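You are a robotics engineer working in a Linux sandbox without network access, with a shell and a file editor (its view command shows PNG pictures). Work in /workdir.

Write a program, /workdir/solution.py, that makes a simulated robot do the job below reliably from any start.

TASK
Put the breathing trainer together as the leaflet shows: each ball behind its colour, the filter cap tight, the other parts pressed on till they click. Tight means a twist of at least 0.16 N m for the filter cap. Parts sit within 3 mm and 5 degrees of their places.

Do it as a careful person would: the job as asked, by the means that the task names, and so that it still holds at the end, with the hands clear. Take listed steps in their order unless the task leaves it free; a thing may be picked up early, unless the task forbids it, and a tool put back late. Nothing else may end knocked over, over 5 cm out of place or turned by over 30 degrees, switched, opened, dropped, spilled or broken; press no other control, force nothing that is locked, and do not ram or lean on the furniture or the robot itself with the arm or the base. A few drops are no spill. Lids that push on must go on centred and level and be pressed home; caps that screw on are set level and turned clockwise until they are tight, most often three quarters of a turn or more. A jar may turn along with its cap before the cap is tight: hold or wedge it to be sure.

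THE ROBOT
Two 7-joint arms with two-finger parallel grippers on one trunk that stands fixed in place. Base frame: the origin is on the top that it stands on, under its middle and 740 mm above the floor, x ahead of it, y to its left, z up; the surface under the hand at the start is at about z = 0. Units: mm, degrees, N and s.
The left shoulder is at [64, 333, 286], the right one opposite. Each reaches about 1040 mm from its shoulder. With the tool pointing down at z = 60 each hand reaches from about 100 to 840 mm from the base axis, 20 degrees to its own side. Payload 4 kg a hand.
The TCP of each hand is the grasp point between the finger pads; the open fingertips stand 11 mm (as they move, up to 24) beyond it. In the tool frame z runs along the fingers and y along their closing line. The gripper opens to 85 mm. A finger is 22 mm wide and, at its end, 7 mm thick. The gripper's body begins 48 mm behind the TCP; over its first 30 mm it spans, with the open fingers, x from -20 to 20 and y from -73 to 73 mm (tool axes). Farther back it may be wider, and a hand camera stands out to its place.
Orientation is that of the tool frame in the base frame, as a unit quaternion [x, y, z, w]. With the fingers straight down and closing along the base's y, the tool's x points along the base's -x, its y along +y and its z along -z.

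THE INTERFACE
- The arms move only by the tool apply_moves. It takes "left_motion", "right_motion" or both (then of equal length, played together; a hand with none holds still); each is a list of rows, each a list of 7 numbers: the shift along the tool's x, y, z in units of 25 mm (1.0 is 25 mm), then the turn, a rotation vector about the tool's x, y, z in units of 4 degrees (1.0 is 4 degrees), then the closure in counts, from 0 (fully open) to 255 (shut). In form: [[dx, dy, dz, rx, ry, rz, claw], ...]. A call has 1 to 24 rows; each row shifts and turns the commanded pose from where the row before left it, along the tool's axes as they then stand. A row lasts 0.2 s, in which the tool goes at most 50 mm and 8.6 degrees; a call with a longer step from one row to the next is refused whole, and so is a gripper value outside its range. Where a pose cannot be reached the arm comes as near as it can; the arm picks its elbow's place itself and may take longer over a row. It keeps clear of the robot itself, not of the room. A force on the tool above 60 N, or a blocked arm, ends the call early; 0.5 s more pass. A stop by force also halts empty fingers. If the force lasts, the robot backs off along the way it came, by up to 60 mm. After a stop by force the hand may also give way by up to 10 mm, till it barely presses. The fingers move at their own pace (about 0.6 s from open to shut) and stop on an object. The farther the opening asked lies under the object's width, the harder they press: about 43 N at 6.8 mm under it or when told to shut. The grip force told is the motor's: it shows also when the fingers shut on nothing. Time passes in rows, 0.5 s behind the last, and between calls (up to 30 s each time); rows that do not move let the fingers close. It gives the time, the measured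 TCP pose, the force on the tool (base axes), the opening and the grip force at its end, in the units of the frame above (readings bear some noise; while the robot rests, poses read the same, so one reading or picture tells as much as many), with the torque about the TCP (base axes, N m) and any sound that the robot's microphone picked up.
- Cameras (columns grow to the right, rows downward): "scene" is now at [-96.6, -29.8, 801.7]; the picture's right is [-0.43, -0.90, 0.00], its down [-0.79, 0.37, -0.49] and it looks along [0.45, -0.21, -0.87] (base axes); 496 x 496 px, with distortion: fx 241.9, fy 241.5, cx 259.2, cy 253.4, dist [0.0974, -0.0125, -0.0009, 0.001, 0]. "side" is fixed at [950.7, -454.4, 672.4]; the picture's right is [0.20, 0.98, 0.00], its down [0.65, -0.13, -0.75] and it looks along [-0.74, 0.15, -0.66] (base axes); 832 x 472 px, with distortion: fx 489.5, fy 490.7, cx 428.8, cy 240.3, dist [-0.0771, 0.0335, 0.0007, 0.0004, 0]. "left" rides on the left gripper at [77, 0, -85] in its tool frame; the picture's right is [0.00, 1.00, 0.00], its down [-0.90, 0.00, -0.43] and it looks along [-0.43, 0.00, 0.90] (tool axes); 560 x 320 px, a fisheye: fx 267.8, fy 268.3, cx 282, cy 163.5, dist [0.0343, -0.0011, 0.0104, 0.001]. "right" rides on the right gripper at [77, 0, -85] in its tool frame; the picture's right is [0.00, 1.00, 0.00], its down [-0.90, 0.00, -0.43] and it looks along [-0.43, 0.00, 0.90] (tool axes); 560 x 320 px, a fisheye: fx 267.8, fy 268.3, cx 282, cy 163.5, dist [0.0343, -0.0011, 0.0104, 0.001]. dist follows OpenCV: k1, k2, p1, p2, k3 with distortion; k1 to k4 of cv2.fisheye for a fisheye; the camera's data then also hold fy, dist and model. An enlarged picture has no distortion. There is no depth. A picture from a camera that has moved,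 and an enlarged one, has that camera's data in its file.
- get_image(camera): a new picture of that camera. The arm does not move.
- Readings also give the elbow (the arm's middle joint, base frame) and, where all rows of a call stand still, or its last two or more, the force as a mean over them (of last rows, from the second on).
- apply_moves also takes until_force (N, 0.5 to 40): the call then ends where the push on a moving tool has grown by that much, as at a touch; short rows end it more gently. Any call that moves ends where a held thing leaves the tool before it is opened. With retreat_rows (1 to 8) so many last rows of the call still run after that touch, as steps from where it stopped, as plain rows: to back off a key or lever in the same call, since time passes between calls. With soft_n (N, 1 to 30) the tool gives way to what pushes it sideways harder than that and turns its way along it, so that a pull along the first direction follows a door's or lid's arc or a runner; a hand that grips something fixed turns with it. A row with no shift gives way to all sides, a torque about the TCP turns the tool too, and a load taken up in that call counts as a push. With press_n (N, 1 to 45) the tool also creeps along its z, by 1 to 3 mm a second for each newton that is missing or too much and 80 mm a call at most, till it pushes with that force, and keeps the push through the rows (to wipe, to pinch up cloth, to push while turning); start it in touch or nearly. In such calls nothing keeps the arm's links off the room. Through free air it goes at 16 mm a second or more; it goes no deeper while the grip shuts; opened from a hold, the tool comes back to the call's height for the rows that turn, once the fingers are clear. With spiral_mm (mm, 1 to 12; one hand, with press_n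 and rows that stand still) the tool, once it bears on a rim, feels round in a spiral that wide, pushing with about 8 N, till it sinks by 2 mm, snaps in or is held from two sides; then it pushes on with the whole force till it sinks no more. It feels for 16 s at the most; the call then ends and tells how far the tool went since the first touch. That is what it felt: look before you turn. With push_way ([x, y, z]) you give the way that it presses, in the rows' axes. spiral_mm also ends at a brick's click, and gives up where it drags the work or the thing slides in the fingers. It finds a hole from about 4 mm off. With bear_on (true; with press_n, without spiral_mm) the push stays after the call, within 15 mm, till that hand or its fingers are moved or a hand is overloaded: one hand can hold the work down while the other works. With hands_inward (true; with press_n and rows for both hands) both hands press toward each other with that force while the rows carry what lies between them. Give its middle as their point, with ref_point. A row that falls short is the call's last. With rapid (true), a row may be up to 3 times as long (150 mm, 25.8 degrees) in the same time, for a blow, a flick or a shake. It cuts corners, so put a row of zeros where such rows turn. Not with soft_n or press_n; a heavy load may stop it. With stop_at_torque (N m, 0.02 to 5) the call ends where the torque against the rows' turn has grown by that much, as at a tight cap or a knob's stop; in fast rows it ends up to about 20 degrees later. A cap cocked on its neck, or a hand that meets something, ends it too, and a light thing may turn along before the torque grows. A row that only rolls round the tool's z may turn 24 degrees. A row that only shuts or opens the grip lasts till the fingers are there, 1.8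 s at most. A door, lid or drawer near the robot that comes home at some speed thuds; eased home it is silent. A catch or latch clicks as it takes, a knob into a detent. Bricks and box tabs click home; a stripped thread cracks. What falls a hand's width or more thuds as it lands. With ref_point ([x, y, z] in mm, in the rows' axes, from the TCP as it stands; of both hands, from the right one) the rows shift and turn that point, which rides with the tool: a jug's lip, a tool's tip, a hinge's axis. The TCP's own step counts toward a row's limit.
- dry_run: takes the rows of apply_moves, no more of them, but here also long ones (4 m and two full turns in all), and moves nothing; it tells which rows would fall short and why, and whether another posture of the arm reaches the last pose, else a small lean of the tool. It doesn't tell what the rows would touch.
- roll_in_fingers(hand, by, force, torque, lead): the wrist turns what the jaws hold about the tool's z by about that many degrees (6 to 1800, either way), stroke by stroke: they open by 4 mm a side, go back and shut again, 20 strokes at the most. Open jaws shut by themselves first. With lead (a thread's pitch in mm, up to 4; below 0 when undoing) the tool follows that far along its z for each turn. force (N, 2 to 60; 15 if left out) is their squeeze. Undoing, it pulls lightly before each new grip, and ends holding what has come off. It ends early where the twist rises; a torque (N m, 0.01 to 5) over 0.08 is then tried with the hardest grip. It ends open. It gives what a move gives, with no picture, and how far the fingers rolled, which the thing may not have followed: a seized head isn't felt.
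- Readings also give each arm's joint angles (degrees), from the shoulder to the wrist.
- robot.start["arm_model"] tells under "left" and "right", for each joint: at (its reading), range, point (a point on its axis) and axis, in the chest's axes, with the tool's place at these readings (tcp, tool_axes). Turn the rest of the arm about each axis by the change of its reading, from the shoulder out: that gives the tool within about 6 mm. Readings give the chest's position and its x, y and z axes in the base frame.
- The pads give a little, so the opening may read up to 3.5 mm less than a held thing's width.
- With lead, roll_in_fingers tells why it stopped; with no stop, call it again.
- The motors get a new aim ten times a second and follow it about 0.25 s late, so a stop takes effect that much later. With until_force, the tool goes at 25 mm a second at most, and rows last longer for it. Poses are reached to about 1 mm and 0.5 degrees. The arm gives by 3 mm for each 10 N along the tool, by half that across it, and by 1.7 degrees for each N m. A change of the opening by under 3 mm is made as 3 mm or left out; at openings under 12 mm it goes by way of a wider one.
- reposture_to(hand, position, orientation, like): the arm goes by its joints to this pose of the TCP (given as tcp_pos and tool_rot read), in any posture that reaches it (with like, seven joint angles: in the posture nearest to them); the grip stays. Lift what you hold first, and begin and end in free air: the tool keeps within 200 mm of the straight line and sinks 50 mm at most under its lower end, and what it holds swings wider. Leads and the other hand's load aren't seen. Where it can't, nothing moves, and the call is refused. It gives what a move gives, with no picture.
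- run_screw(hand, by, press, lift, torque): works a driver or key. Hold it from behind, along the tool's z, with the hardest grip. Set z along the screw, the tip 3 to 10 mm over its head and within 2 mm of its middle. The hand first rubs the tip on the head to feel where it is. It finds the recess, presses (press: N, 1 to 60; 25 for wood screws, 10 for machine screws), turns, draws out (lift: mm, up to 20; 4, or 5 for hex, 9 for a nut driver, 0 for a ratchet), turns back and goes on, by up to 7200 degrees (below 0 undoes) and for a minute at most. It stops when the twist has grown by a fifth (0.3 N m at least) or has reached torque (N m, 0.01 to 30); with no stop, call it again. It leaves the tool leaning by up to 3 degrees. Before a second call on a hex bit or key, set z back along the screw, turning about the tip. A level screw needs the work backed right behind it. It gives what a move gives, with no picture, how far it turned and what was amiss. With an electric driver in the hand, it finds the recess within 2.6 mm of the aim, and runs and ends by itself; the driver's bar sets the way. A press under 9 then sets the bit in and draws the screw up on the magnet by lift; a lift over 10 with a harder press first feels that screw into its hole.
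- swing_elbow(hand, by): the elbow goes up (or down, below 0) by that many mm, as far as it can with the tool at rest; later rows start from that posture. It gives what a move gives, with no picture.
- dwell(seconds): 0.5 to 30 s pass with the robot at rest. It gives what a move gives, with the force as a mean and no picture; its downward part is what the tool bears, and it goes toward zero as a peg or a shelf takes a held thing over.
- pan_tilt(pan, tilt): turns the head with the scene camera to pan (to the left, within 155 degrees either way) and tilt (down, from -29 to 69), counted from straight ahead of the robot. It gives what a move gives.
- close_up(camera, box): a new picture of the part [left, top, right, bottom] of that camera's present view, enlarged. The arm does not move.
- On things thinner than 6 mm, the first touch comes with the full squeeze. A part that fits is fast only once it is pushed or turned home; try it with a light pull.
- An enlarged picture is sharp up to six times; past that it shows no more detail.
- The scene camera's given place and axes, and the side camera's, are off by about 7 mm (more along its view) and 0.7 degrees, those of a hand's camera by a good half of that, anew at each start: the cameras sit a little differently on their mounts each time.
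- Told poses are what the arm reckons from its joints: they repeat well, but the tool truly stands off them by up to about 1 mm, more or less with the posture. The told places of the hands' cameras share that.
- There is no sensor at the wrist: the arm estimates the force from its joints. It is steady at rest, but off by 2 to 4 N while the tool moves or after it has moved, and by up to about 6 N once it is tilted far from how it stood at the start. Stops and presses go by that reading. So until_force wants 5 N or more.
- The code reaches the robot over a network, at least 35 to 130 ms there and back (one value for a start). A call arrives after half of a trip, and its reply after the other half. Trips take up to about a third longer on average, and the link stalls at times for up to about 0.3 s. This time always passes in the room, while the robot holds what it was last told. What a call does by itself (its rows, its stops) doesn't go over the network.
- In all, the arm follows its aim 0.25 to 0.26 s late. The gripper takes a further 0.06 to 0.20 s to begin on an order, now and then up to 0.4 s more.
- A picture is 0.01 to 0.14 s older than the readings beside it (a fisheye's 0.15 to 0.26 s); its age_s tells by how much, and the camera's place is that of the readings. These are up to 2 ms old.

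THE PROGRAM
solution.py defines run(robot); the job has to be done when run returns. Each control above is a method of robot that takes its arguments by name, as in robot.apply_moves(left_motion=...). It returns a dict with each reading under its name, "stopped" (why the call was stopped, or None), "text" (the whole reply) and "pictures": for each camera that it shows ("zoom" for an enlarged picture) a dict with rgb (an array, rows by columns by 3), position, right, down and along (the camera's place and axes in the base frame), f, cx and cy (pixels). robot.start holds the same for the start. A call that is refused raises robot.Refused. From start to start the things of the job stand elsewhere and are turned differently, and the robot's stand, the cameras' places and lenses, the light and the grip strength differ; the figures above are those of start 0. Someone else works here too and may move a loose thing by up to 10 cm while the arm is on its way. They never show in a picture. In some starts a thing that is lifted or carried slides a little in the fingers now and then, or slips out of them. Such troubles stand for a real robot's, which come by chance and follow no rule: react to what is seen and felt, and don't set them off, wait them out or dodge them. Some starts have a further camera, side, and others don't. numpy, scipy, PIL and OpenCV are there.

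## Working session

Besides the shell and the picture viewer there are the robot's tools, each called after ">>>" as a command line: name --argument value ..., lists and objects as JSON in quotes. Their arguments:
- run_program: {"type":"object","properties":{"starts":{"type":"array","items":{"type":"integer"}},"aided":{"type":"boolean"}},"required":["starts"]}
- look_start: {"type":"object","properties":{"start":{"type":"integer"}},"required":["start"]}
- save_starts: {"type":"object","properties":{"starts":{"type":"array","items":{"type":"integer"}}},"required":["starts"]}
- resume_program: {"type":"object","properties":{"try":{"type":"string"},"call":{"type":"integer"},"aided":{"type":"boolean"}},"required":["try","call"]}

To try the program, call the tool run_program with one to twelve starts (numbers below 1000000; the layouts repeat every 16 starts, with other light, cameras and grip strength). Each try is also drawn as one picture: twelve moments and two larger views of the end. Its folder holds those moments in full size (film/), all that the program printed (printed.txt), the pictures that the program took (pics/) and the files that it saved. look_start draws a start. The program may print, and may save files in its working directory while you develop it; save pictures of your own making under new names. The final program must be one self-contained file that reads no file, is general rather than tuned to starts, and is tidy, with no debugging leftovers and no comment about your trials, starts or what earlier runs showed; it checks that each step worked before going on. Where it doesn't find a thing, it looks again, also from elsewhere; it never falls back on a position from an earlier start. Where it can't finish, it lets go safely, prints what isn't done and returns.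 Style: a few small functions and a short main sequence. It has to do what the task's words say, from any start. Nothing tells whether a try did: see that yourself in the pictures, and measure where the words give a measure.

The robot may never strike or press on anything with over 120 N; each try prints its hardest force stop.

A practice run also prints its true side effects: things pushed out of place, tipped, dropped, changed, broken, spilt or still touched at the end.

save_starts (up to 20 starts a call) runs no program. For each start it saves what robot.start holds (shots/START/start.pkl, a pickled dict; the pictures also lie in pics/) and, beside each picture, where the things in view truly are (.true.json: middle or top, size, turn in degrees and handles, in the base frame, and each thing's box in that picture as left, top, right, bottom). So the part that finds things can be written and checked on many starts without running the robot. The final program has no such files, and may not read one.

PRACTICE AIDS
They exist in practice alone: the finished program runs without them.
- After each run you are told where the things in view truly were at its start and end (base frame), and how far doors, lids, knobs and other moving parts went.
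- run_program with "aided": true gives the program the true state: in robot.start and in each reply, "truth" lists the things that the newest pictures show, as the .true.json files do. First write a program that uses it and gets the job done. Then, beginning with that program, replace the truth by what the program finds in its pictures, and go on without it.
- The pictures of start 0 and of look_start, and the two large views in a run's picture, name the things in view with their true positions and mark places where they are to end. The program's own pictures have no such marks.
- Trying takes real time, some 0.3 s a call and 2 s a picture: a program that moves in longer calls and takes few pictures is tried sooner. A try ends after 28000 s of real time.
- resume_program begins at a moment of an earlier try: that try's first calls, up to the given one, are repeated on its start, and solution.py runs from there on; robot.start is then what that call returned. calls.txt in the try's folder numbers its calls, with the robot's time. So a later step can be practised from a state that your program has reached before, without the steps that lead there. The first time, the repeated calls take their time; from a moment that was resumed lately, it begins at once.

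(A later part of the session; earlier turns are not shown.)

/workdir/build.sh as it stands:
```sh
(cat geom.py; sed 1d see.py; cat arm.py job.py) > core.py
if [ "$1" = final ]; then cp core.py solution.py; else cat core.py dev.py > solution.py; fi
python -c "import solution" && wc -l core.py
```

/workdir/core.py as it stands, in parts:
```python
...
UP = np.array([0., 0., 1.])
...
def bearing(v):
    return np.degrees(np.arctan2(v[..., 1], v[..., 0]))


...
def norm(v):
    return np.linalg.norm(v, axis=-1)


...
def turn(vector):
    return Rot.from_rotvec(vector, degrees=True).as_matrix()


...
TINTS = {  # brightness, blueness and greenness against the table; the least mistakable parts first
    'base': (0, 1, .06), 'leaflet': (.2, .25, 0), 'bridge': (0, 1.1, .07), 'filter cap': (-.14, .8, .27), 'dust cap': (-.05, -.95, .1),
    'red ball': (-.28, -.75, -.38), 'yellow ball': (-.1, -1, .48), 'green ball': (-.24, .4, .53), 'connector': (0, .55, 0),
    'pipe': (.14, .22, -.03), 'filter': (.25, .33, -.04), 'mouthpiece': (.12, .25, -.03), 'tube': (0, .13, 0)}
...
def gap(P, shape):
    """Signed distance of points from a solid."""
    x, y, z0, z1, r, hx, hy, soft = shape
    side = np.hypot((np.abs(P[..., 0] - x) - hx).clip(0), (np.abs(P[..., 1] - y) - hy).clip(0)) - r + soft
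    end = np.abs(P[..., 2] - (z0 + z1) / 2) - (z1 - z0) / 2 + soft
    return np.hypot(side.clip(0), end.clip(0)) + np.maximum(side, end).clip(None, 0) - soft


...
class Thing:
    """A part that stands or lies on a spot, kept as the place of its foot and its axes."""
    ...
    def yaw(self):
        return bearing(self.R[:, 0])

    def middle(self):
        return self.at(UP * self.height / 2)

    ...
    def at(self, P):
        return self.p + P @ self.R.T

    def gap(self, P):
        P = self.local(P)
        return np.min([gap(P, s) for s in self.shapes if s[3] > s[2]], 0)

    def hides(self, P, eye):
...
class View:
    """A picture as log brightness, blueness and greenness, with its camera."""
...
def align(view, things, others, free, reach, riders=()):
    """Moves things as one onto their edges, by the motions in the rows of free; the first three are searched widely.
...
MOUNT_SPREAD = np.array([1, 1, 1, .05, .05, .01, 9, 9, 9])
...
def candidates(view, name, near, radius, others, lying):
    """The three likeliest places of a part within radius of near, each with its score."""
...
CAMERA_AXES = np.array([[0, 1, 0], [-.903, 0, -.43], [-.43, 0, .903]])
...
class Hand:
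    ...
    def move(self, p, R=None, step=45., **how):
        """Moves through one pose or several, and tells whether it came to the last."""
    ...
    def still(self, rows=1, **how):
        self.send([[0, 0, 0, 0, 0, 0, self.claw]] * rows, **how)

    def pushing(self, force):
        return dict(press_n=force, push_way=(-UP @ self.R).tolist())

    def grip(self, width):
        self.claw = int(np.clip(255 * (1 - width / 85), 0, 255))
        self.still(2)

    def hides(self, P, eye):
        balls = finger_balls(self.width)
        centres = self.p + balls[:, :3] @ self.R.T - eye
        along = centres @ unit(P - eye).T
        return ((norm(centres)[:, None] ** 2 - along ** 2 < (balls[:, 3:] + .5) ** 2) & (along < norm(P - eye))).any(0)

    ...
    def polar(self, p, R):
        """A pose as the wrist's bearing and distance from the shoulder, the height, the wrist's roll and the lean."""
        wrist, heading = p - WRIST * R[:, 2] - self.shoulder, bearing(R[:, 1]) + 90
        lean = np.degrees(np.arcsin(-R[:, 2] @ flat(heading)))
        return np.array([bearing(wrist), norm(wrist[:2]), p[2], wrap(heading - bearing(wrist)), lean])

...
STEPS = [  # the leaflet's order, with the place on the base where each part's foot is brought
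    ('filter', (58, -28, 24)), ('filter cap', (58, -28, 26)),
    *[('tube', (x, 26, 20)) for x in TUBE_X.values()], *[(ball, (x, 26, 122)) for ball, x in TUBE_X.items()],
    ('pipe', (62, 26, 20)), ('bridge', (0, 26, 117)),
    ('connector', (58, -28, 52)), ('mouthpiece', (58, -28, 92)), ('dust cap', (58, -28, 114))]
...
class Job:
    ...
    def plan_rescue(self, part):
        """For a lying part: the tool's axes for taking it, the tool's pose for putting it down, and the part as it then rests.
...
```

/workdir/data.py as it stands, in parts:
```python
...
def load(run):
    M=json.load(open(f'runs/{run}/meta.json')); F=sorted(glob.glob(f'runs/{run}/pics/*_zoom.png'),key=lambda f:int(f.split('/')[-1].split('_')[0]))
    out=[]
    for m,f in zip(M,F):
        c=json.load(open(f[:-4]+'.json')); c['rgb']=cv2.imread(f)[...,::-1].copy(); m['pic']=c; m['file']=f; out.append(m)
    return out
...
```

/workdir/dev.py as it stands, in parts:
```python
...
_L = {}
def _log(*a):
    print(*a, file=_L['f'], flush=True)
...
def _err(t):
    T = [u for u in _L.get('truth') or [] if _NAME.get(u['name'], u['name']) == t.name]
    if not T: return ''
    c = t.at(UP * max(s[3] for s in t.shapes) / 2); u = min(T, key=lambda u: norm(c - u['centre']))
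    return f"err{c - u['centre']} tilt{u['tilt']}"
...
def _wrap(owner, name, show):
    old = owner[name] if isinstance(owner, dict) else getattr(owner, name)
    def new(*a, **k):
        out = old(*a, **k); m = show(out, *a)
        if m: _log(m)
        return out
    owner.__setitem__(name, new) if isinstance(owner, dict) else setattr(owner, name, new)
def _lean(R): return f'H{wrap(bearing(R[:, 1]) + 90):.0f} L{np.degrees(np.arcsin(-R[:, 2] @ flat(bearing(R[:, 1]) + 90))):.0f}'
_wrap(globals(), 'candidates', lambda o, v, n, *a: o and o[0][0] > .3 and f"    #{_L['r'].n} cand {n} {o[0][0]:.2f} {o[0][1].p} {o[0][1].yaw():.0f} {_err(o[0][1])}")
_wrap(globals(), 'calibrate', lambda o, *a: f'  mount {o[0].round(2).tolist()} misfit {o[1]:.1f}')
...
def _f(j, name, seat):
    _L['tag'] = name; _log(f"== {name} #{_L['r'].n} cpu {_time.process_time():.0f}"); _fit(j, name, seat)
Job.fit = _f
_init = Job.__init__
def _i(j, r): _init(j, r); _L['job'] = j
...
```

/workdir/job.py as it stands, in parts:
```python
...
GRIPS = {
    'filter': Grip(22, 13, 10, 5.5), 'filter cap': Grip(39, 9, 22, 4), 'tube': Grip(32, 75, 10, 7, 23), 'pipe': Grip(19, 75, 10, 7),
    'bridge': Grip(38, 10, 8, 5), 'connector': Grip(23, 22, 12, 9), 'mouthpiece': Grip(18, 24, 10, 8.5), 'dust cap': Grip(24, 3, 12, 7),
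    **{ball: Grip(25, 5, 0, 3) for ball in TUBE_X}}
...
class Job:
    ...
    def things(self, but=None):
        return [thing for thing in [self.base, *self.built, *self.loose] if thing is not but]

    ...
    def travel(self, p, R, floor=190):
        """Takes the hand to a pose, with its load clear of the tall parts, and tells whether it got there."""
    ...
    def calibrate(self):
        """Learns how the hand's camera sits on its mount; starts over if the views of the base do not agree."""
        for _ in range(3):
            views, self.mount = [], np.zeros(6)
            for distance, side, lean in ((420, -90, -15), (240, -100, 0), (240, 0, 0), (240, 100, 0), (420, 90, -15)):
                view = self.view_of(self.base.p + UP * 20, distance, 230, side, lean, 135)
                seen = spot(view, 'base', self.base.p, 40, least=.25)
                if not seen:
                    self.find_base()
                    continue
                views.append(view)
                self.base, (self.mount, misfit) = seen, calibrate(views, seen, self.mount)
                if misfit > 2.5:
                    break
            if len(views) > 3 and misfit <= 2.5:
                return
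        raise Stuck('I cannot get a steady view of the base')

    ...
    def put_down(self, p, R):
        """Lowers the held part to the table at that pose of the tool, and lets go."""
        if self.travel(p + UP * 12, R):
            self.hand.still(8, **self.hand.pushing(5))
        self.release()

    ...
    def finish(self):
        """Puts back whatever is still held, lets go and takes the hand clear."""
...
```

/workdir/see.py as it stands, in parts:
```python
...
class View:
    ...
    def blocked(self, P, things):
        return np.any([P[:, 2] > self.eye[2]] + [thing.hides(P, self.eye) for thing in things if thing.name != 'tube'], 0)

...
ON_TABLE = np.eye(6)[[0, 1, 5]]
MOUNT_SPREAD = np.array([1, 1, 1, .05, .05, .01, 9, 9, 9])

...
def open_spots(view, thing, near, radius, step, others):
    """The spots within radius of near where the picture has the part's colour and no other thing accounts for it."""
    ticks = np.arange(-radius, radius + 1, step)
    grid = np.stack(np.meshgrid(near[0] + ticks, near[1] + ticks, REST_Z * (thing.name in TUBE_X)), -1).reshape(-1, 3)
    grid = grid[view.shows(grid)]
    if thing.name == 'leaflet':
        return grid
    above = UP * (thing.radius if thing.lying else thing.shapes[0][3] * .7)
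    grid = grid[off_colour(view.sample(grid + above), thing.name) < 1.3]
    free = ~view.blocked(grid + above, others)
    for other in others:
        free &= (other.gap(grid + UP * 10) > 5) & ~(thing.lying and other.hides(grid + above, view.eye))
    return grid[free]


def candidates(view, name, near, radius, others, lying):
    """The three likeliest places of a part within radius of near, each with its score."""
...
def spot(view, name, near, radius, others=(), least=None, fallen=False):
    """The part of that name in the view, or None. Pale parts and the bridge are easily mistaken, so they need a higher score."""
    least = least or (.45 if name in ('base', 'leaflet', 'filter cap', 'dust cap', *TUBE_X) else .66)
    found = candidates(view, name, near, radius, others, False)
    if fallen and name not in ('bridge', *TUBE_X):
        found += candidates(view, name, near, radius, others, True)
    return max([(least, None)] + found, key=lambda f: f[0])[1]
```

```bash
cd /workdir && python - <<'E'
def sub(f,a,b):
    s=open(f).read(); assert s.count(a)==1,(f,a,s.count(a)); open(f,'w').write(s.replace(a,b))
sub('job.py','''        if self.travel(p + UP * 12, R):
            self.hand.still(8, **self.hand.pushing(5))
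''','''        if self.travel(p + UP * 20, R):
            self.hand.move(p - UP * 3, R, until_force=6)
''')
sub('dev.py','''_wrap(globals(), 'candidates', lambda o, v, n, *a: o and o[0][0] > .3 and f"    #{_L['r'].n} cand {n} {o[0][0]:.2f} {o[0][1].p} {o[0][1].yaw():.0f} {_err(o[0][1])}")''',
'''def _cand(o, v, n, *a):
    s, t = max(o + [(0, None)], key=lambda f: f[0])
    return s > .3 and f"    #{_L['r'].n} cand {n}{' LYING' * t.lying} {s:.2f} {t.p} {t.yaw():.0f} {_err(t)}"
_wrap(globals(), 'candidates', _cand)
_wrap(Job, 'plan_rescue', lambda o, j, part: f'  rescue {part.name} at {part.middle()} {_lean(o[0])} -> {o[3].middle()} {_lean(o[2])} lying {o[3].lying}')''')
sub('dev.py',"c = t.at(UP * max(s[3] for s in t.shapes) / 2); u","c = t.middle(); u")
sub('dev.py','''_init = Job.__init__''','''_DROP = {}
_pick = Job.pick
def _p(j, name, seat):
    out = _pick(j, name, seat); h = j.hand
    if _DROP.get(name):
        _DROP[name] -= 1; w = GRIPS[name].width
        h.move(h.p + UP * 110); h.move(h.p, h.R @ turn([0, 25, 0])); h.grip(w + 20); h.grip(w - 8); h.move(h.p + UP * 60); _log('  DEV DROP')
    return out
Job.pick = _p
if _DROP:
    def _f2(j, name, seat):
        try: _f(j, name, seat)
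        except Stuck as e: _log('  STUCK', e); j.finish()
    Job.fit = _f2
_init = Job.__init__''')
E
sh build.sh; cat > /tmp/t11.py <<'E'
import sys,time; sys.path.insert(0,'/workdir')
import data,glob
from core import *
np.set_printoptions(precision=1,suppress=True,linewidth=200)
# progressive calibration, also with larger offsets along the view
for run,ns in (('017_start31',(6,10,18,26,34)),('017_start36',(7,11,19,27,35))):
  D=data.load(run)
  ms=[min((m for m in D if m['n']>=n),key=lambda m:m['n']) for n in ns]
  for extra in (0,12*(1 if '36' in run else -1)):
    b=[t for t in data.things(ms[0]['truth']) if t.name=='base'][0]; p=b.p.copy(); b.p=b.p+[10,-6,0]
    mount=np.zeros(6); views=[]; out=[]; t0=time.time()
    for m in ms:
        pic=dict(m['pic']); pic['position']=np.array(pic['position'])+extra*np.array(m['R'])@CAMERA_AXES[2]
        v=View(pic,np.array(m['R']),mount)
        c=max(candidates(v,'base',b.p,40,(),False)+[(0,None)],key=lambda f:f[0])
        if c[0]>.25: views.append(v); b=c[1]; mount,mis=calibrate(views,b,mount); out.append(f'{c[0]:.2f}/{mis:.1f}')
        else: out.append(f'MISS{c[0]:.2f}')
    print(run,extra,out,mount.round(2).tolist(),b.p-p,round(time.time()-t0))
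# the fallen connector
D=data.load('017_start25')
for m in D:
    if m['n']<310: continue
    v=View(m['pic'],np.array(m['R']),np.array(m['mount'])); T=data.things(m['truth'])
    tr=[t for t in m['truth'] if 'connector' in t['name']]
    t0=time.time()
    c=max(candidates(v,'connector',v.eye,600,[t for t in T if t.name!='connector'],True)+[(0,None)],key=lambda f:f[0])
    print(m['n'],f'{c[0]:.2f}',c[1] and (c[1].middle(),bearing(c[1].R[:,2]).round()),tr and (tr[0]['centre'],tr[0]['yaw']),round(time.time()-t0,1))
print(tr or [t for m in D for t in m['truth'] if 'connector' in t['name']][-1])
E
python /tmp/t11.py
```

```text
968 core.py
017_start31 0 ['0.95/1.0', '0.96/0.5', '0.95/0.3', '0.96/0.4', '0.96/0.3'] [-5.57, -2.45, 8.67, -0.33, 0.34, -0.0] [1.5 0.1 0. ] 15
017_start31 -12 ['MISS0.24', 'MISS0.24', '0.41/5.4', 'MISS0.21', '0.83/0.8'] [-8.95, -0.02, 19.53, -0.07, -0.04, -0.0] [ 2.1 -1.1  0. ] 9
017_start36 0 ['0.62/2.1', '0.95/1.0', '0.95/1.0', '0.96/0.9', '0.94/1.0'] [6.14, 1.95, -15.64, 0.08, 0.01, -0.0] [0.2 0.9 0. ] 17
017_start36 12 ['MISS0.22', 'MISS0.00', 'MISS0.02', 'MISS0.24', 'MISS0.00'] [0.0, 0.0, 0.0, 0.0, 0.0, 0.0] [10. -6.  0.] 7
313 0.24 (array([ 26.9, -33.7,  11.5]), np.float64(-134.0)) ([484.0, -548.0, 12.0], -89.0) 12.3
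317 0.71 (array([ 485.7, -549.1,   11.5]), np.float64(2.0)) ([484.0, -548.0, 12.0], -89.0) 12.8
321 0.23 (array([  7. , -41.1,  11.5]), np.float64(-169.0)) ([484.0, -548.0, 12.0], -89.0) 12.4
325 0.22 (array([ 201.8, -541.5,   11.5]), np.float64(36.0)) ([484.0, -548.0, 12.0], -89.0) 13.6
329 0.81 (array([ 484.5, -549.3,   11.5]), np.float64(2.0)) ([484.0, -548.0, 12.0], -89.0) 13.1
333 0.90 (array([ 484.5, -549. ,   11.5]), np.float64(2.0)) ([484.0, -548.0, 12.0], -89.0) 14.4
337 0.16 (array([ 129.4, -183.3,   11.5]), np.float64(-10.0)) ([484.0, -548.0, 12.0], -89.0) 12.2
341 0.75 (array([ 483.7, -548. ,   11.5]), np.float64(2.0)) ([484.0, -548.0, 12.0], -89.0) 14.5
345 0.12 (array([ 335.3, -135.5,   11.5]), np.float64(6.0)) ([484.0, -548.0, 12.0], -89.0) 6.1
349 0.14 (array([511.4,  68.5,  11.5]), np.float64(143.0)) ([484.0, -548.0, 12.0], -89.0) 8.3
353 0.24 (array([   0.3, -333.3,   11.5]), np.float64(-139.0)) ([484.0, -548.0, 12.0], -89.0) 14.7
357 0.88 (array([ 483.9, -548.2,   11.5]), np.float64(2.0)) ([484.0, -548.0, 12.0], -89.0) 15.0
361 0.16 (array([19.8, 26.2, 11.5]), np.float64(-10.0)) ([484.0, -548.0, 12.0], -89.0) 10.9
366 0.25 (array([124. , 121.1,  11.5]), np.float64(-95.0)) ([484.0, -548.0, 12.0], -89.0) 9.7
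371 0.29 (array([327.2, -33.7,  11.5]), np.float64(-17.0)) ([484.0, -548.0, 12.0], -89.0) 13.6
[{'name': 'ribbed connector', 'centre': [484.0, -548.0, 12.0], 'size': [23.0, 23.0, 50.0], 'yaw': -89.0, 'tilt': 90, 'foot_top_z': [-5.0, 28.0]}]
```

```bash
cd /workdir && cat > /tmp/t12.py <<'E'
import sys,time; sys.path.insert(0,'/workdir')
import data,glob,core
from core import *
np.set_printoptions(precision=1,suppress=True,linewidth=200)
for run,ns in (('017_start31',(6,10,18,26,34)),('017_start36',(7,11,19,27,35)),('017_start25',(6,10,14,18,22)),('017_start26',(6,10,14,18,22))):
  D=data.load(run)
  ms=[min((m for m in D if m['n']>=n),key=lambda m:m['n']) for n in ns]
  for sp in (1,2,4):
    core.MOUNT_SPREAD[:3]=sp
    b=[t for t in data.things(ms[0]['truth']) if t.name=='base'][0]; p=b.p.copy()
    vs=[View(m['pic'],np.array(m['R'])) for m in ms]
    mount,mis=calibrate(vs,b,np.zeros(6)); mount,mis=calibrate(vs,b,mount)
    off=[]
    for v in vs:
        s=Thing('base',b.p,b.yaw()); align(v,[s],[],np.eye(6)[[0,1,5,2]]*5,2); off.append(s.p-b.p)
    print(run,sp,mount.round(2).tolist(),round(mis,2),b.p-p,*off)
E
python /tmp/t12.py
```

```text
017_start31 1 [-5.57, -2.45, 8.67, -0.33, 0.34, -0.0] 0.29 [1.5 0.1 0. ] [ 0.1 -0.  -0.3] [-0.1 -0.   0.2] [0.1 0.1 0.1] [0.1 0.1 0.1] [-0.1 -0.2 -0.1]
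017_start31 2 [-5.61, -2.47, 8.75, -0.33, 0.35, -0.0] 0.37 [1.5 0.1 0. ] [ 0.1 -0.1 -0.4] [-0.1  0.   0.1] [0.1 0.1 0. ] [ 0.1  0.1 -0. ] [-0.1 -0.2 -0.2]
017_start31 4 [-5.61, -2.47, 8.77, -0.33, 0.35, -0.0] 0.39 [1.5 0.1 0. ] [ 0.1 -0.1 -0.4] [-0.1  0.   0.1] [0.1 0.1 0. ] [ 0.1  0.1 -0. ] [-0.1 -0.2 -0.2]
017_start36 1 [6.14, 1.95, -15.64, 0.08, 0.01, -0.0] 0.95 [0.2 0.9 0. ] [-0.1  0.2 -0.9] [ 0.1 -0.1 -0.2] [ 0.  -0.2  0. ] [-0.  -0.2 -0.2] [ 0.   0.2 -0.7]
017_start36 2 [6.17, 1.96, -15.79, 0.09, 0.01, -0.0] 0.8 [0.2 0.9 0. ] [-0.1  0.2 -0.8] [ 0.1 -0.1 -0.1] [ 0.1 -0.2  0.2] [-0.  -0.2 -0.1] [ 0.   0.2 -0.5]
017_start36 4 [6.18, 1.96, -15.83, 0.09, 0.01, -0.0] 0.77 [0.2 0.9 0. ] [-0.1  0.2 -0.7] [ 0.1 -0.1 -0. ] [ 0.1 -0.2  0.2] [-0.1 -0.2 -0. ] [ 0.   0.2 -0.5]
017_start25 1 [-4.93, 0.01, 2.42, 0.0, -0.16, -0.0] 0.48 [ 0.2 -0.4  0. ] [ 0.  -0.2 -0.4] [0.1 0.  0.1] [-0.2  0.1  0.1] [0.1 0.3 0.2] [ 0.  -0.2 -0.4]
017_start25 2 [-4.96, 0.01, 2.44, 0.0, -0.15, -0.0] 0.51 [ 0.2 -0.4  0. ] [ 0.1 -0.2 -0.4] [0.1 0.1 0.1] [-0.2  0.1  0.1] [0.1 0.3 0.1] [ 0.  -0.2 -0.5]
017_start25 4 [-4.96, 0.01, 2.45, 0.0, -0.15, -0.0] 0.51 [ 0.2 -0.4  0. ] [ 0.1 -0.2 -0.4] [0.1 0.1 0.1] [-0.2  0.1  0.1] [0.1 0.3 0.1] [ 0.  -0.2 -0.5]
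017_start26 1 [0.78, -1.97, 3.37, -0.16, 0.5, -0.0] 0.52 [-0.  -0.1  0. ] [ 0.1  0.  -0.5] [-0.1  0.  -0.1] [0.  0.1 0. ] [-0.1  0.2  0.3] [ 0.1 -0.2  0.1]
017_start26 2 [0.79, -1.98, 3.4, -0.16, 0.5, -0.0] 0.55 [-0.  -0.1  0. ] [ 0.1  0.1 -0.5] [-0.1  0.  -0.2] [ 0.   0.1 -0. ] [-0.1  0.2  0.3] [ 0.1 -0.2  0.1]
017_start26 4 [0.79, -1.98, 3.4, -0.16, 0.5, -0.0] 0.55 [-0.  -0.1  0. ] [ 0.1  0.1 -0.5] [-0.1  0.  -0.2] [ 0.   0.1 -0. ] [-0.1  0.2  0.3] [ 0.1 -0.2  0.1]
```

```bash
cd /workdir && python - <<'E'
def sub(f,a,b):
    s=open(f).read(); assert s.count(a)==1,(f,a,s.count(a)); open(f,'w').write(s.replace(a,b))
sub('see.py',"np.array([1, 1, 1, .05, .05, .01, 9, 9, 9])","np.array([2, 2, 2, .05, .05, .01, 9, 9, 9])")
sub('job.py','''        for _ in range(3):
            views, self.mount = [], np.zeros(6)
            for distance, side, lean in ((420, -90, -15),''','''        for guess in (0, 14, -14):
            views, self.mount = [], np.r_[guess * CAMERA_AXES[2], 0, 0, 0]
            for distance, side, lean in ((460, -90, -15),''')
sub('dev.py',"_DROP = {}","_DROP = {'filter': 1, 'filter cap': 1, 'tube': 2, 'green ball': 1, 'pipe': 1, 'bridge': 1, 'connector': 1, 'mouthpiece': 1, 'dust cap': 1}")
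E
sh build.sh
```

```text
968 core.py
```

>>> run_program --starts '[31,36]' --aided true

```text
start 31: the program ran to its end; ended at 65 s after 26 calls; force stops 0; side effects: none; picture: runs/018_start31/film.png
truly, at the start (base frame, mm): trainer base middle [309.0, -293.0, 17.0], turned -19.0 degrees; red ball middle [86.0, -182.0, 22.0], turned 46.0 degrees; yellow ball middle [15.0, -112.0, 22.0], turned 46.0 degrees; green ball middle [50.0, -147.0, 22.0], turned 46.0 degrees; air filter middle [370.0, -428.0, 12.0], turned 38.0 degrees; clear tube middle [227.0, -162.0, 53.0], turned -60.0 degrees; clear tube middle [143.0, -137.0, 53.0], turned -58.0 degrees; clear tube middle [185.0, -22.0, 53.0], turned -56.0 degrees; air pipe middle [424.0, -398.0, 53.0], turned -32.0 degrees; top bridge middle [531.0, -459.0, 11.0], turned -62.0 degrees; filter cap middle [265.0, -488.0, 22.0], turned 35.0 degrees; ribbed connector middle [377.0, -522.0, 25.0], turned -13.0 degrees; mouthpiece middle [324.0, -472.0, 17.0], turned -45.0 degrees; dust cap middle [495.0, -546.0, 8.0], turned -67.0 degrees; leaflet middle [533.0, -167.0, 133.0], turned -58.0 degrees; ball rest middle [50.0, -147.0, 6.0], turned -44.0 degrees
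truly, at the end (base frame, mm): trainer base middle [309.0, -293.0, 17.0], turned -19.0 degrees; red ball middle [86.0, -182.0, 22.0], turned 46.0 degrees; yellow ball middle [15.0, -112.0, 22.0], turned 46.0 degrees; green ball middle [50.0, -147.0, 22.0], turned 46.0 degrees; air filter middle [370.0, -428.0, 12.0], turned 38.0 degrees; clear tube middle [227.0, -162.0, 53.0], turned -60.0 degrees; clear tube middle [143.0, -137.0, 53.0], turned -58.0 degrees; clear tube middle [185.0, -22.0, 53.0], turned -56.0 degrees; air pipe middle [424.0, -398.0, 53.0], turned -32.0 degrees; top bridge middle [531.0, -459.0, 11.0], turned -62.0 degrees; filter cap middle [265.0, -488.0, 22.0], turned 35.0 degrees; ribbed connector middle [377.0, -522.0, 25.0], turned -13.0 degrees; mouthpiece middle [324.0, -472.0, 17.0], turned -45.0 degrees; dust cap middle [495.0, -546.0, 8.0], turned -67.0 degrees; ball rest middle [50.0, -147.0, 6.0], turned -44.0 degrees
)
  File "solution.py", line 346, in spot
    found = candidates(view, name, near, radius, others, False)
  File "solution.py", line 1003, in new
    out = old(*a, **k); m = show(out, *a)
  File "solution.py", line 321, in candidates
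    grid = open_spots(view, model, near, radius, step, others)
  File "solution.py", line 312, in open_spots
    free &= (other.gap(grid + UP * 10) > 5) & ~(thing.lying and other.hides(grid + above, view.eye))
numpy._core._exceptions._UFuncOutputCastingError: Cannot cast ufunc 'bitwise_and' output from dtype('int64') to dtype('bool') with casting rule 'same_kind'

clicks 0

start 36: the program ran to its end; ended at 75 s after 27 calls; force stops 0; side effects: none; picture: runs/018_start36/film.png
truly, at the start (base frame, mm): trainer base middle [230.0, 302.0, 17.0], turned -158.0 degrees; red ball middle [349.0, 496.0, 22.0], turned -65.0 degrees; yellow ball middle [440.0, 538.0, 22.0], turned -65.0 degrees; green ball middle [394.0, 517.0, 22.0], turned -65.0 degrees; air filter middle [125.0, 165.0, 12.0], turned -52.0 degrees; clear tube middle [362.0, 372.0, 53.0], turned -139.0 degrees; clear tube middle [312.0, 428.0, 53.0], turned -125.0 degrees; clear tube middle [550.0, 545.0, 53.0], turned -131.0 degrees; air pipe middle [169.0, 118.0, 53.0], turned -150.0 degrees; top bridge middle [234.0, 81.0, 11.0], turned -125.0 degrees; filter cap middle [46.0, 178.0, 22.0], turned -59.0 degrees; ribbed connector middle [95.0, 128.0, 25.0], turned -105.0 degrees; mouthpiece middle [92.0, 245.0, 17.0], turned -108.0 degrees; dust cap middle [-41.0, 221.0, 8.0], turned -171.0 degrees; leaflet middle [472.0, 63.0, 133.0], turned -128.0 degrees; ball rest middle [394.0, 517.0, 6.0], turned -155.0 degrees
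truly, at the end (base frame, mm): trainer base middle [230.0, 302.0, 17.0], turned -158.0 degrees; red ball middle [349.0, 496.0, 22.0], turned -65.0 degrees; yellow ball middle [440.0, 538.0, 22.0], turned -65.0 degrees; green ball middle [394.0, 517.0, 22.0], turned -65.0 degrees; air filter middle [125.0, 165.0, 12.0], turned -52.0 degrees; clear tube middle [362.0, 372.0, 53.0], turned -139.0 degrees; clear tube middle [312.0, 428.0, 53.0], turned -125.0 degrees; clear tube middle [550.0, 545.0, 53.0], turned -131.0 degrees; air pipe middle [169.0, 118.0, 53.0], turned -150.0 degrees; top bridge middle [234.0, 81.0, 11.0], turned -125.0 degrees; filter cap middle [46.0, 178.0, 22.0], turned -59.0 degrees; ribbed connector middle [95.0, 128.0, 25.0], turned -105.0 degrees; mouthpiece middle [92.0, 245.0, 17.0], turned -108.0 degrees; dust cap middle [-41.0, 221.0, 8.0], turned -171.0 degrees
)
  File "solution.py", line 346, in spot
    found = candidates(view, name, near, radius, others, False)
  File "solution.py", line 1003, in new
    out = old(*a, **k); m = show(out, *a)
  File "solution.py", line 321, in candidates
    grid = open_spots(view, model, near, radius, step, others)
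  File "solution.py", line 312, in open_spots
    free &= (other.gap(grid + UP * 10) > 5) & ~(thing.lying and other.hides(grid + above, view.eye))
numpy._core._exceptions._UFuncOutputCastingError: Cannot cast ufunc 'bitwise_and' output from dtype('int64') to dtype('bool') with casting rule 'same_kind'

clicks 0
```

```bash
cd /workdir && python - <<'E'
def sub(f,a,b):
    s=open(f).read(); assert s.count(a)==1,(f,a,s.count(a)); open(f,'w').write(s.replace(a,b))
sub('see.py','''    free = ~view.blocked(grid + above, others)
    for other in others:
        free &= (other.gap(grid + UP * 10) > 5) & ~(thing.lying and other.hides(grid + above, view.eye))
    return grid[free]
''','''    for other in others:
        grid = grid[other.gap(grid + UP * 10) > 5]
        if thing.lying or other.name != 'tube':
            grid = grid[~other.hides(grid + above, view.eye)]
    return grid
''')
E
sh build.sh; grep -h "mount \[\|cand base" runs/018*/log.txt; cat > /tmp/t13.py <<'E'
import sys,time; sys.path.insert(0,'/workdir')
import data,glob
from core import *
from multiprocessing import Pool
np.set_printoptions(precision=1,suppress=True,linewidth=200)
def f(run):
    D=data.load(run); names=sorted([n for n,_ in STEPS],key=list(TINTS).index); T=data.things(D[1]['truth']+D[0]['truth'])
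    known=[[t for t in T if t.name=='base'][0],[t for t in T if t.name=='leaflet'][0]]; errs=[]; nv=0; t0=time.time()
    for m in D:
        if m['tag']!='start' or not any(m['mount']): continue
        v=View(m['pic'],np.array(m['R']),np.array(m['mount'])); nv+=1
        for n in list(names):
            p=spot(v,n,v.eye,600,known)
            if p: known.append(p); names.remove(n); errs.append(min(norm(p.p-t.p) for t in data.things(m['truth']) if t.name==n))
    return run,nv,names,np.array(errs),round(time.time()-t0)
for r in Pool(2).map(f,['017_start%d'%i for i in (19,21,25,26,27,39)]): print(*r)
# planning for lying parts
class R0:
    start={'right_tcp_pos':[400,-400,300],'right_tool_rot':[0,1,0,0],'right_width':85,'right_joint angles':[0]*7,'stopped':None,'text':''}
D=data.load('017_start25'); j=Job(R0); j.hand=Hand(R0,'right'); T=data.things(D[-1]['truth']+D[0]['truth'][:0])
j.base=data.things([t for t in D[1]['truth'] if 'base' in t['name']])[0]; j.loose=[t for t in data.things(D[0]['truth']) if t.name in('leaflet','mouthpiece','dust cap')]
j.cleared=[np.array([457,-580,0.]),np.array([400,-450,0.])]
for yaw in range(0,360,45):
    part=Thing('connector',np.array([484,-548,0.]),yaw,True); t0=time.time()
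    R,p1,R1,then=j.plan_rescue(part)
    print(bearing(part.R[:,2]).round(),j.hand.polar(p1,R)[4].round(),'->',then.middle(),then.lying,bearing(then.R[:,2]).round(),(R1@R.T@part.R[:,2]).round(2),p1,round(time.time()-t0,1))
E
python /tmp/t13.py
```

```text
969 core.py
    #1 cand base 0.91 [ 309.6 -291.2    0. ] -19 err[0.6 1.8 0. ] tilt0
    #6 cand base 0.96 [ 310.6 -292.8    0. ] -18 err[ 1.6  0.2 -0. ] tilt0
  mount [-2.52, -0.01, 8.7, -0.0, -0.0, -0.0] misfit 0.3
    #10 cand base 0.96 [ 309.3 -294.3    0. ] -18 err[ 0.3 -1.3 -0. ] tilt0
  mount [-6.73, 2.74, 8.74, -0.11, -0.01, -0.0] misfit 0.9
    #14 cand base 0.96 [ 309.1 -297.5    0. ] -18 err[ 0.1 -4.5  0. ] tilt0
  mount [-5.2, -2.38, 8.66, -0.3, 0.25, -0.0] misfit 0.3
    #18 cand base 0.96 [ 310.5 -293.     0. ] -18 err[ 1.5 -0.   0. ] tilt0
  mount [-5.1, -2.19, 8.72, -0.28, 0.25, -0.0] misfit 0.4
    #22 cand base 0.95 [ 310.4 -292.7    0. ] -18 err[ 1.4  0.3 -0. ] tilt0
  mount [-5.11, -2.27, 8.71, -0.3, 0.25, -0.0] misfit 0.3
    #1 cand base 0.90 [242.9 305.2   0. ] -158 err[12.9  3.2 -0. ] tilt0
    #7 cand base 0.61 [230.5 305.2   0. ] -158 err[0.5 3.2 0. ] tilt0
  mount [4.54, 0.0, -15.92, 0.0, 0.01, 0.0] misfit 0.7
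    #11 cand base 0.95 [232.6 303.1   0. ] -158 err[ 2.6  1.1 -0. ] tilt0
  mount [7.48, 3.12, -15.74, 0.03, 0.03, 0.0] misfit 0.2
    #15 cand base 0.94 [231.3 301.3   0. ] -158 err[ 1.3 -0.7 -0. ] tilt0
  mount [5.29, 2.67, -15.98, 0.17, 0.2, 0.0] misfit 0.4
    #19 cand base 0.96 [230.3 302.8   0. ] -158 err[0.3 0.8 0. ] tilt0
  mount [5.34, 2.6, -16.02, 0.17, 0.19, 0.0] misfit 0.4
    #23 cand base 0.95 [229.9 303.4   0. ] -158 err[-0.1  1.4 -0. ] tilt0
  mount [5.56, 2.39, -15.94, 0.12, 0.13, -0.0] misfit 0.6
017_start19 7 [] [2.1 1.5 1.4 0.4 0.6 1.  1.2 1.  1.3 1.1 0.6 1.3 0.2] 35
017_start21 9 [] [2.5 2.  2.  1.7 1.  1.7 1.7 2.5 2.  1.9 1.9 0.6 2.6] 27
017_start25 6 [] [0.7 0.3 0.6 0.5 1.  0.9 0.5 0.8 2.3 0.7 0.4 0.2 1.4] 25
017_start26 6 [] [0.8 0.2 0.3 1.2 1.5 0.5 1.  1.  0.8 1.1 0.9 1.3 0.6] 20
017_start27 6 [] [0.8 0.8 0.4 1.3 0.4 0.8 0.8 1.2 0.4 0.5 0.7 0.7 0.8] 21
017_start39 5 [] [1.8 1.6 1.9 2.2 4.  1.7 0.5 1.8 1.4 0.6 0.3 0.4 1.2] 21
-90.0 40.0 -> [ 484. -548.   25.] False 0.0 [ 0. -0.  1.] [ 481.1 -564.2   45.8] 0.2
-45.0 40.0 -> [ 484. -548.   25.] False 0.0 [-0. -0.  1.] [ 481.1 -564.2   45.8] 0.2
-0.0 40.0 -> [ 484. -548.   25.] False 0.0 [-0. -0.  1.] [ 481.1 -564.2   45.8] 0.2
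45.0 40.0 -> [ 484. -548.   25.] False 0.0 [ 0. -0.  1.] [ 481.1 -564.2   45.8] 0.2
90.0 40.0 -> [ 484. -548.   25.] False 0.0 [ 0. -0.  1.] [ 481.1 -564.2   45.8] 0.2
135.0 10.0 -> [ 484.  -548.    11.5] True -100.0 [-0.2 -1.   0. ] [ 482.7 -555.6   28. ] 0.2
180.0 10.0 -> [ 484.  -548.    11.5] True -100.0 [-0.2 -1.   0. ] [ 482.7 -555.6   28. ] 0.2
-135.0 40.0 -> [ 484. -548.   25.] False 0.0 [-0. -0.  1.] [ 481.1 -564.2   45.8] 0.2
```

>>> run_program --starts '[31,36]' --aided true

```text
start 31: the program ran to its end; ended at 2565 s after 1390 calls; force stops 30, the hardest at 94 N; side effects: trainer yellow ball on the floor; trainer green ball on the floor; picture: runs/019_start31/film.png
truly, at the start (base frame, mm): trainer base middle [309.0, -293.0, 17.0], turned -19.0 degrees; red ball middle [86.0, -182.0, 22.0], turned 46.0 degrees; yellow ball middle [15.0, -112.0, 22.0], turned 46.0 degrees; green ball middle [50.0, -147.0, 22.0], turned 46.0 degrees; air filter middle [370.0, -428.0, 12.0], turned 38.0 degrees; clear tube middle [227.0, -162.0, 53.0], turned -60.0 degrees; clear tube middle [143.0, -137.0, 53.0], turned -58.0 degrees; clear tube middle [185.0, -22.0, 53.0], turned -56.0 degrees; air pipe middle [424.0, -398.0, 53.0], turned -32.0 degrees; top bridge middle [531.0, -459.0, 11.0], turned -62.0 degrees; filter cap middle [265.0, -488.0, 22.0], turned 35.0 degrees; ribbed connector middle [377.0, -522.0, 25.0], turned -13.0 degrees; mouthpiece middle [324.0, -472.0, 17.0], turned -45.0 degrees; dust cap middle [495.0, -546.0, 8.0], turned -67.0 degrees; leaflet middle [533.0, -167.0, 133.0], turned -58.0 degrees; ball rest middle [50.0, -147.0, 6.0], turned -44.0 degrees
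truly, at the end (base frame, mm): trainer base middle [315.0, -291.0, 17.0], turned -20.0 degrees; red ball middle [270.0, -246.0, 43.0], turned -13.0 degrees; yellow ball middle [178.0, -843.0, -727.0], turned -105.0 degrees; green ball middle [916.0, -1400.0, -727.0], turned -9.0 degrees; air filter middle [361.0, -337.0, 35.0], turned -139.0 degrees; clear tube middle [261.0, -33.0, 16.0], turned -51.0 degrees; clear tube middle [269.0, -247.0, 73.0], turned -109.0 degrees; clear tube middle [186.0, -21.0, 53.0], turned -35.0 degrees; air pipe middle [382.0, -288.0, 73.0], turned 50.0 degrees; top bridge middle [352.0, -164.0, 11.0], turned -31.0 degrees; filter cap middle [381.0, -506.0, 19.0], turned 100.0 degrees; ribbed connector middle [519.0, -491.0, 12.0], turned -20.0 degrees; mouthpiece middle [543.0, -439.0, 17.0], turned -55.0 degrees; dust cap middle [444.0, -590.0, 8.0], turned 4.0 degrees
clicks 2

start 36: the program ran to its end; ended at 2658 s after 1116 calls; force stops 0; side effects: trainer green ball on the floor; picture: runs/019_start36/film.png
truly, at the start (base frame, mm): trainer base middle [230.0, 302.0, 17.0], turned -158.0 degrees; red ball middle [349.0, 496.0, 22.0], turned -65.0 degrees; yellow ball middle [440.0, 538.0, 22.0], turned -65.0 degrees; green ball middle [394.0, 517.0, 22.0], turned -65.0 degrees; air filter middle [125.0, 165.0, 12.0], turned -52.0 degrees; clear tube middle [362.0, 372.0, 53.0], turned -139.0 degrees; clear tube middle [312.0, 428.0, 53.0], turned -125.0 degrees; clear tube middle [550.0, 545.0, 53.0], turned -131.0 degrees; air pipe middle [169.0, 118.0, 53.0], turned -150.0 degrees; top bridge middle [234.0, 81.0, 11.0], turned -125.0 degrees; filter cap middle [46.0, 178.0, 22.0],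 turned -59.0 degrees; ribbed connector middle [95.0, 128.0, 25.0], turned -105.0 degrees; mouthpiece middle [92.0, 245.0, 17.0], turned -108.0 degrees; dust cap middle [-41.0, 221.0, 8.0], turned -171.0 degrees; leaflet middle [472.0, 63.0, 133.0], turned -128.0 degrees; ball rest middle [394.0, 517.0, 6.0], turned -155.0 degrees
truly, at the end (base frame, mm): 
clicks 3
```

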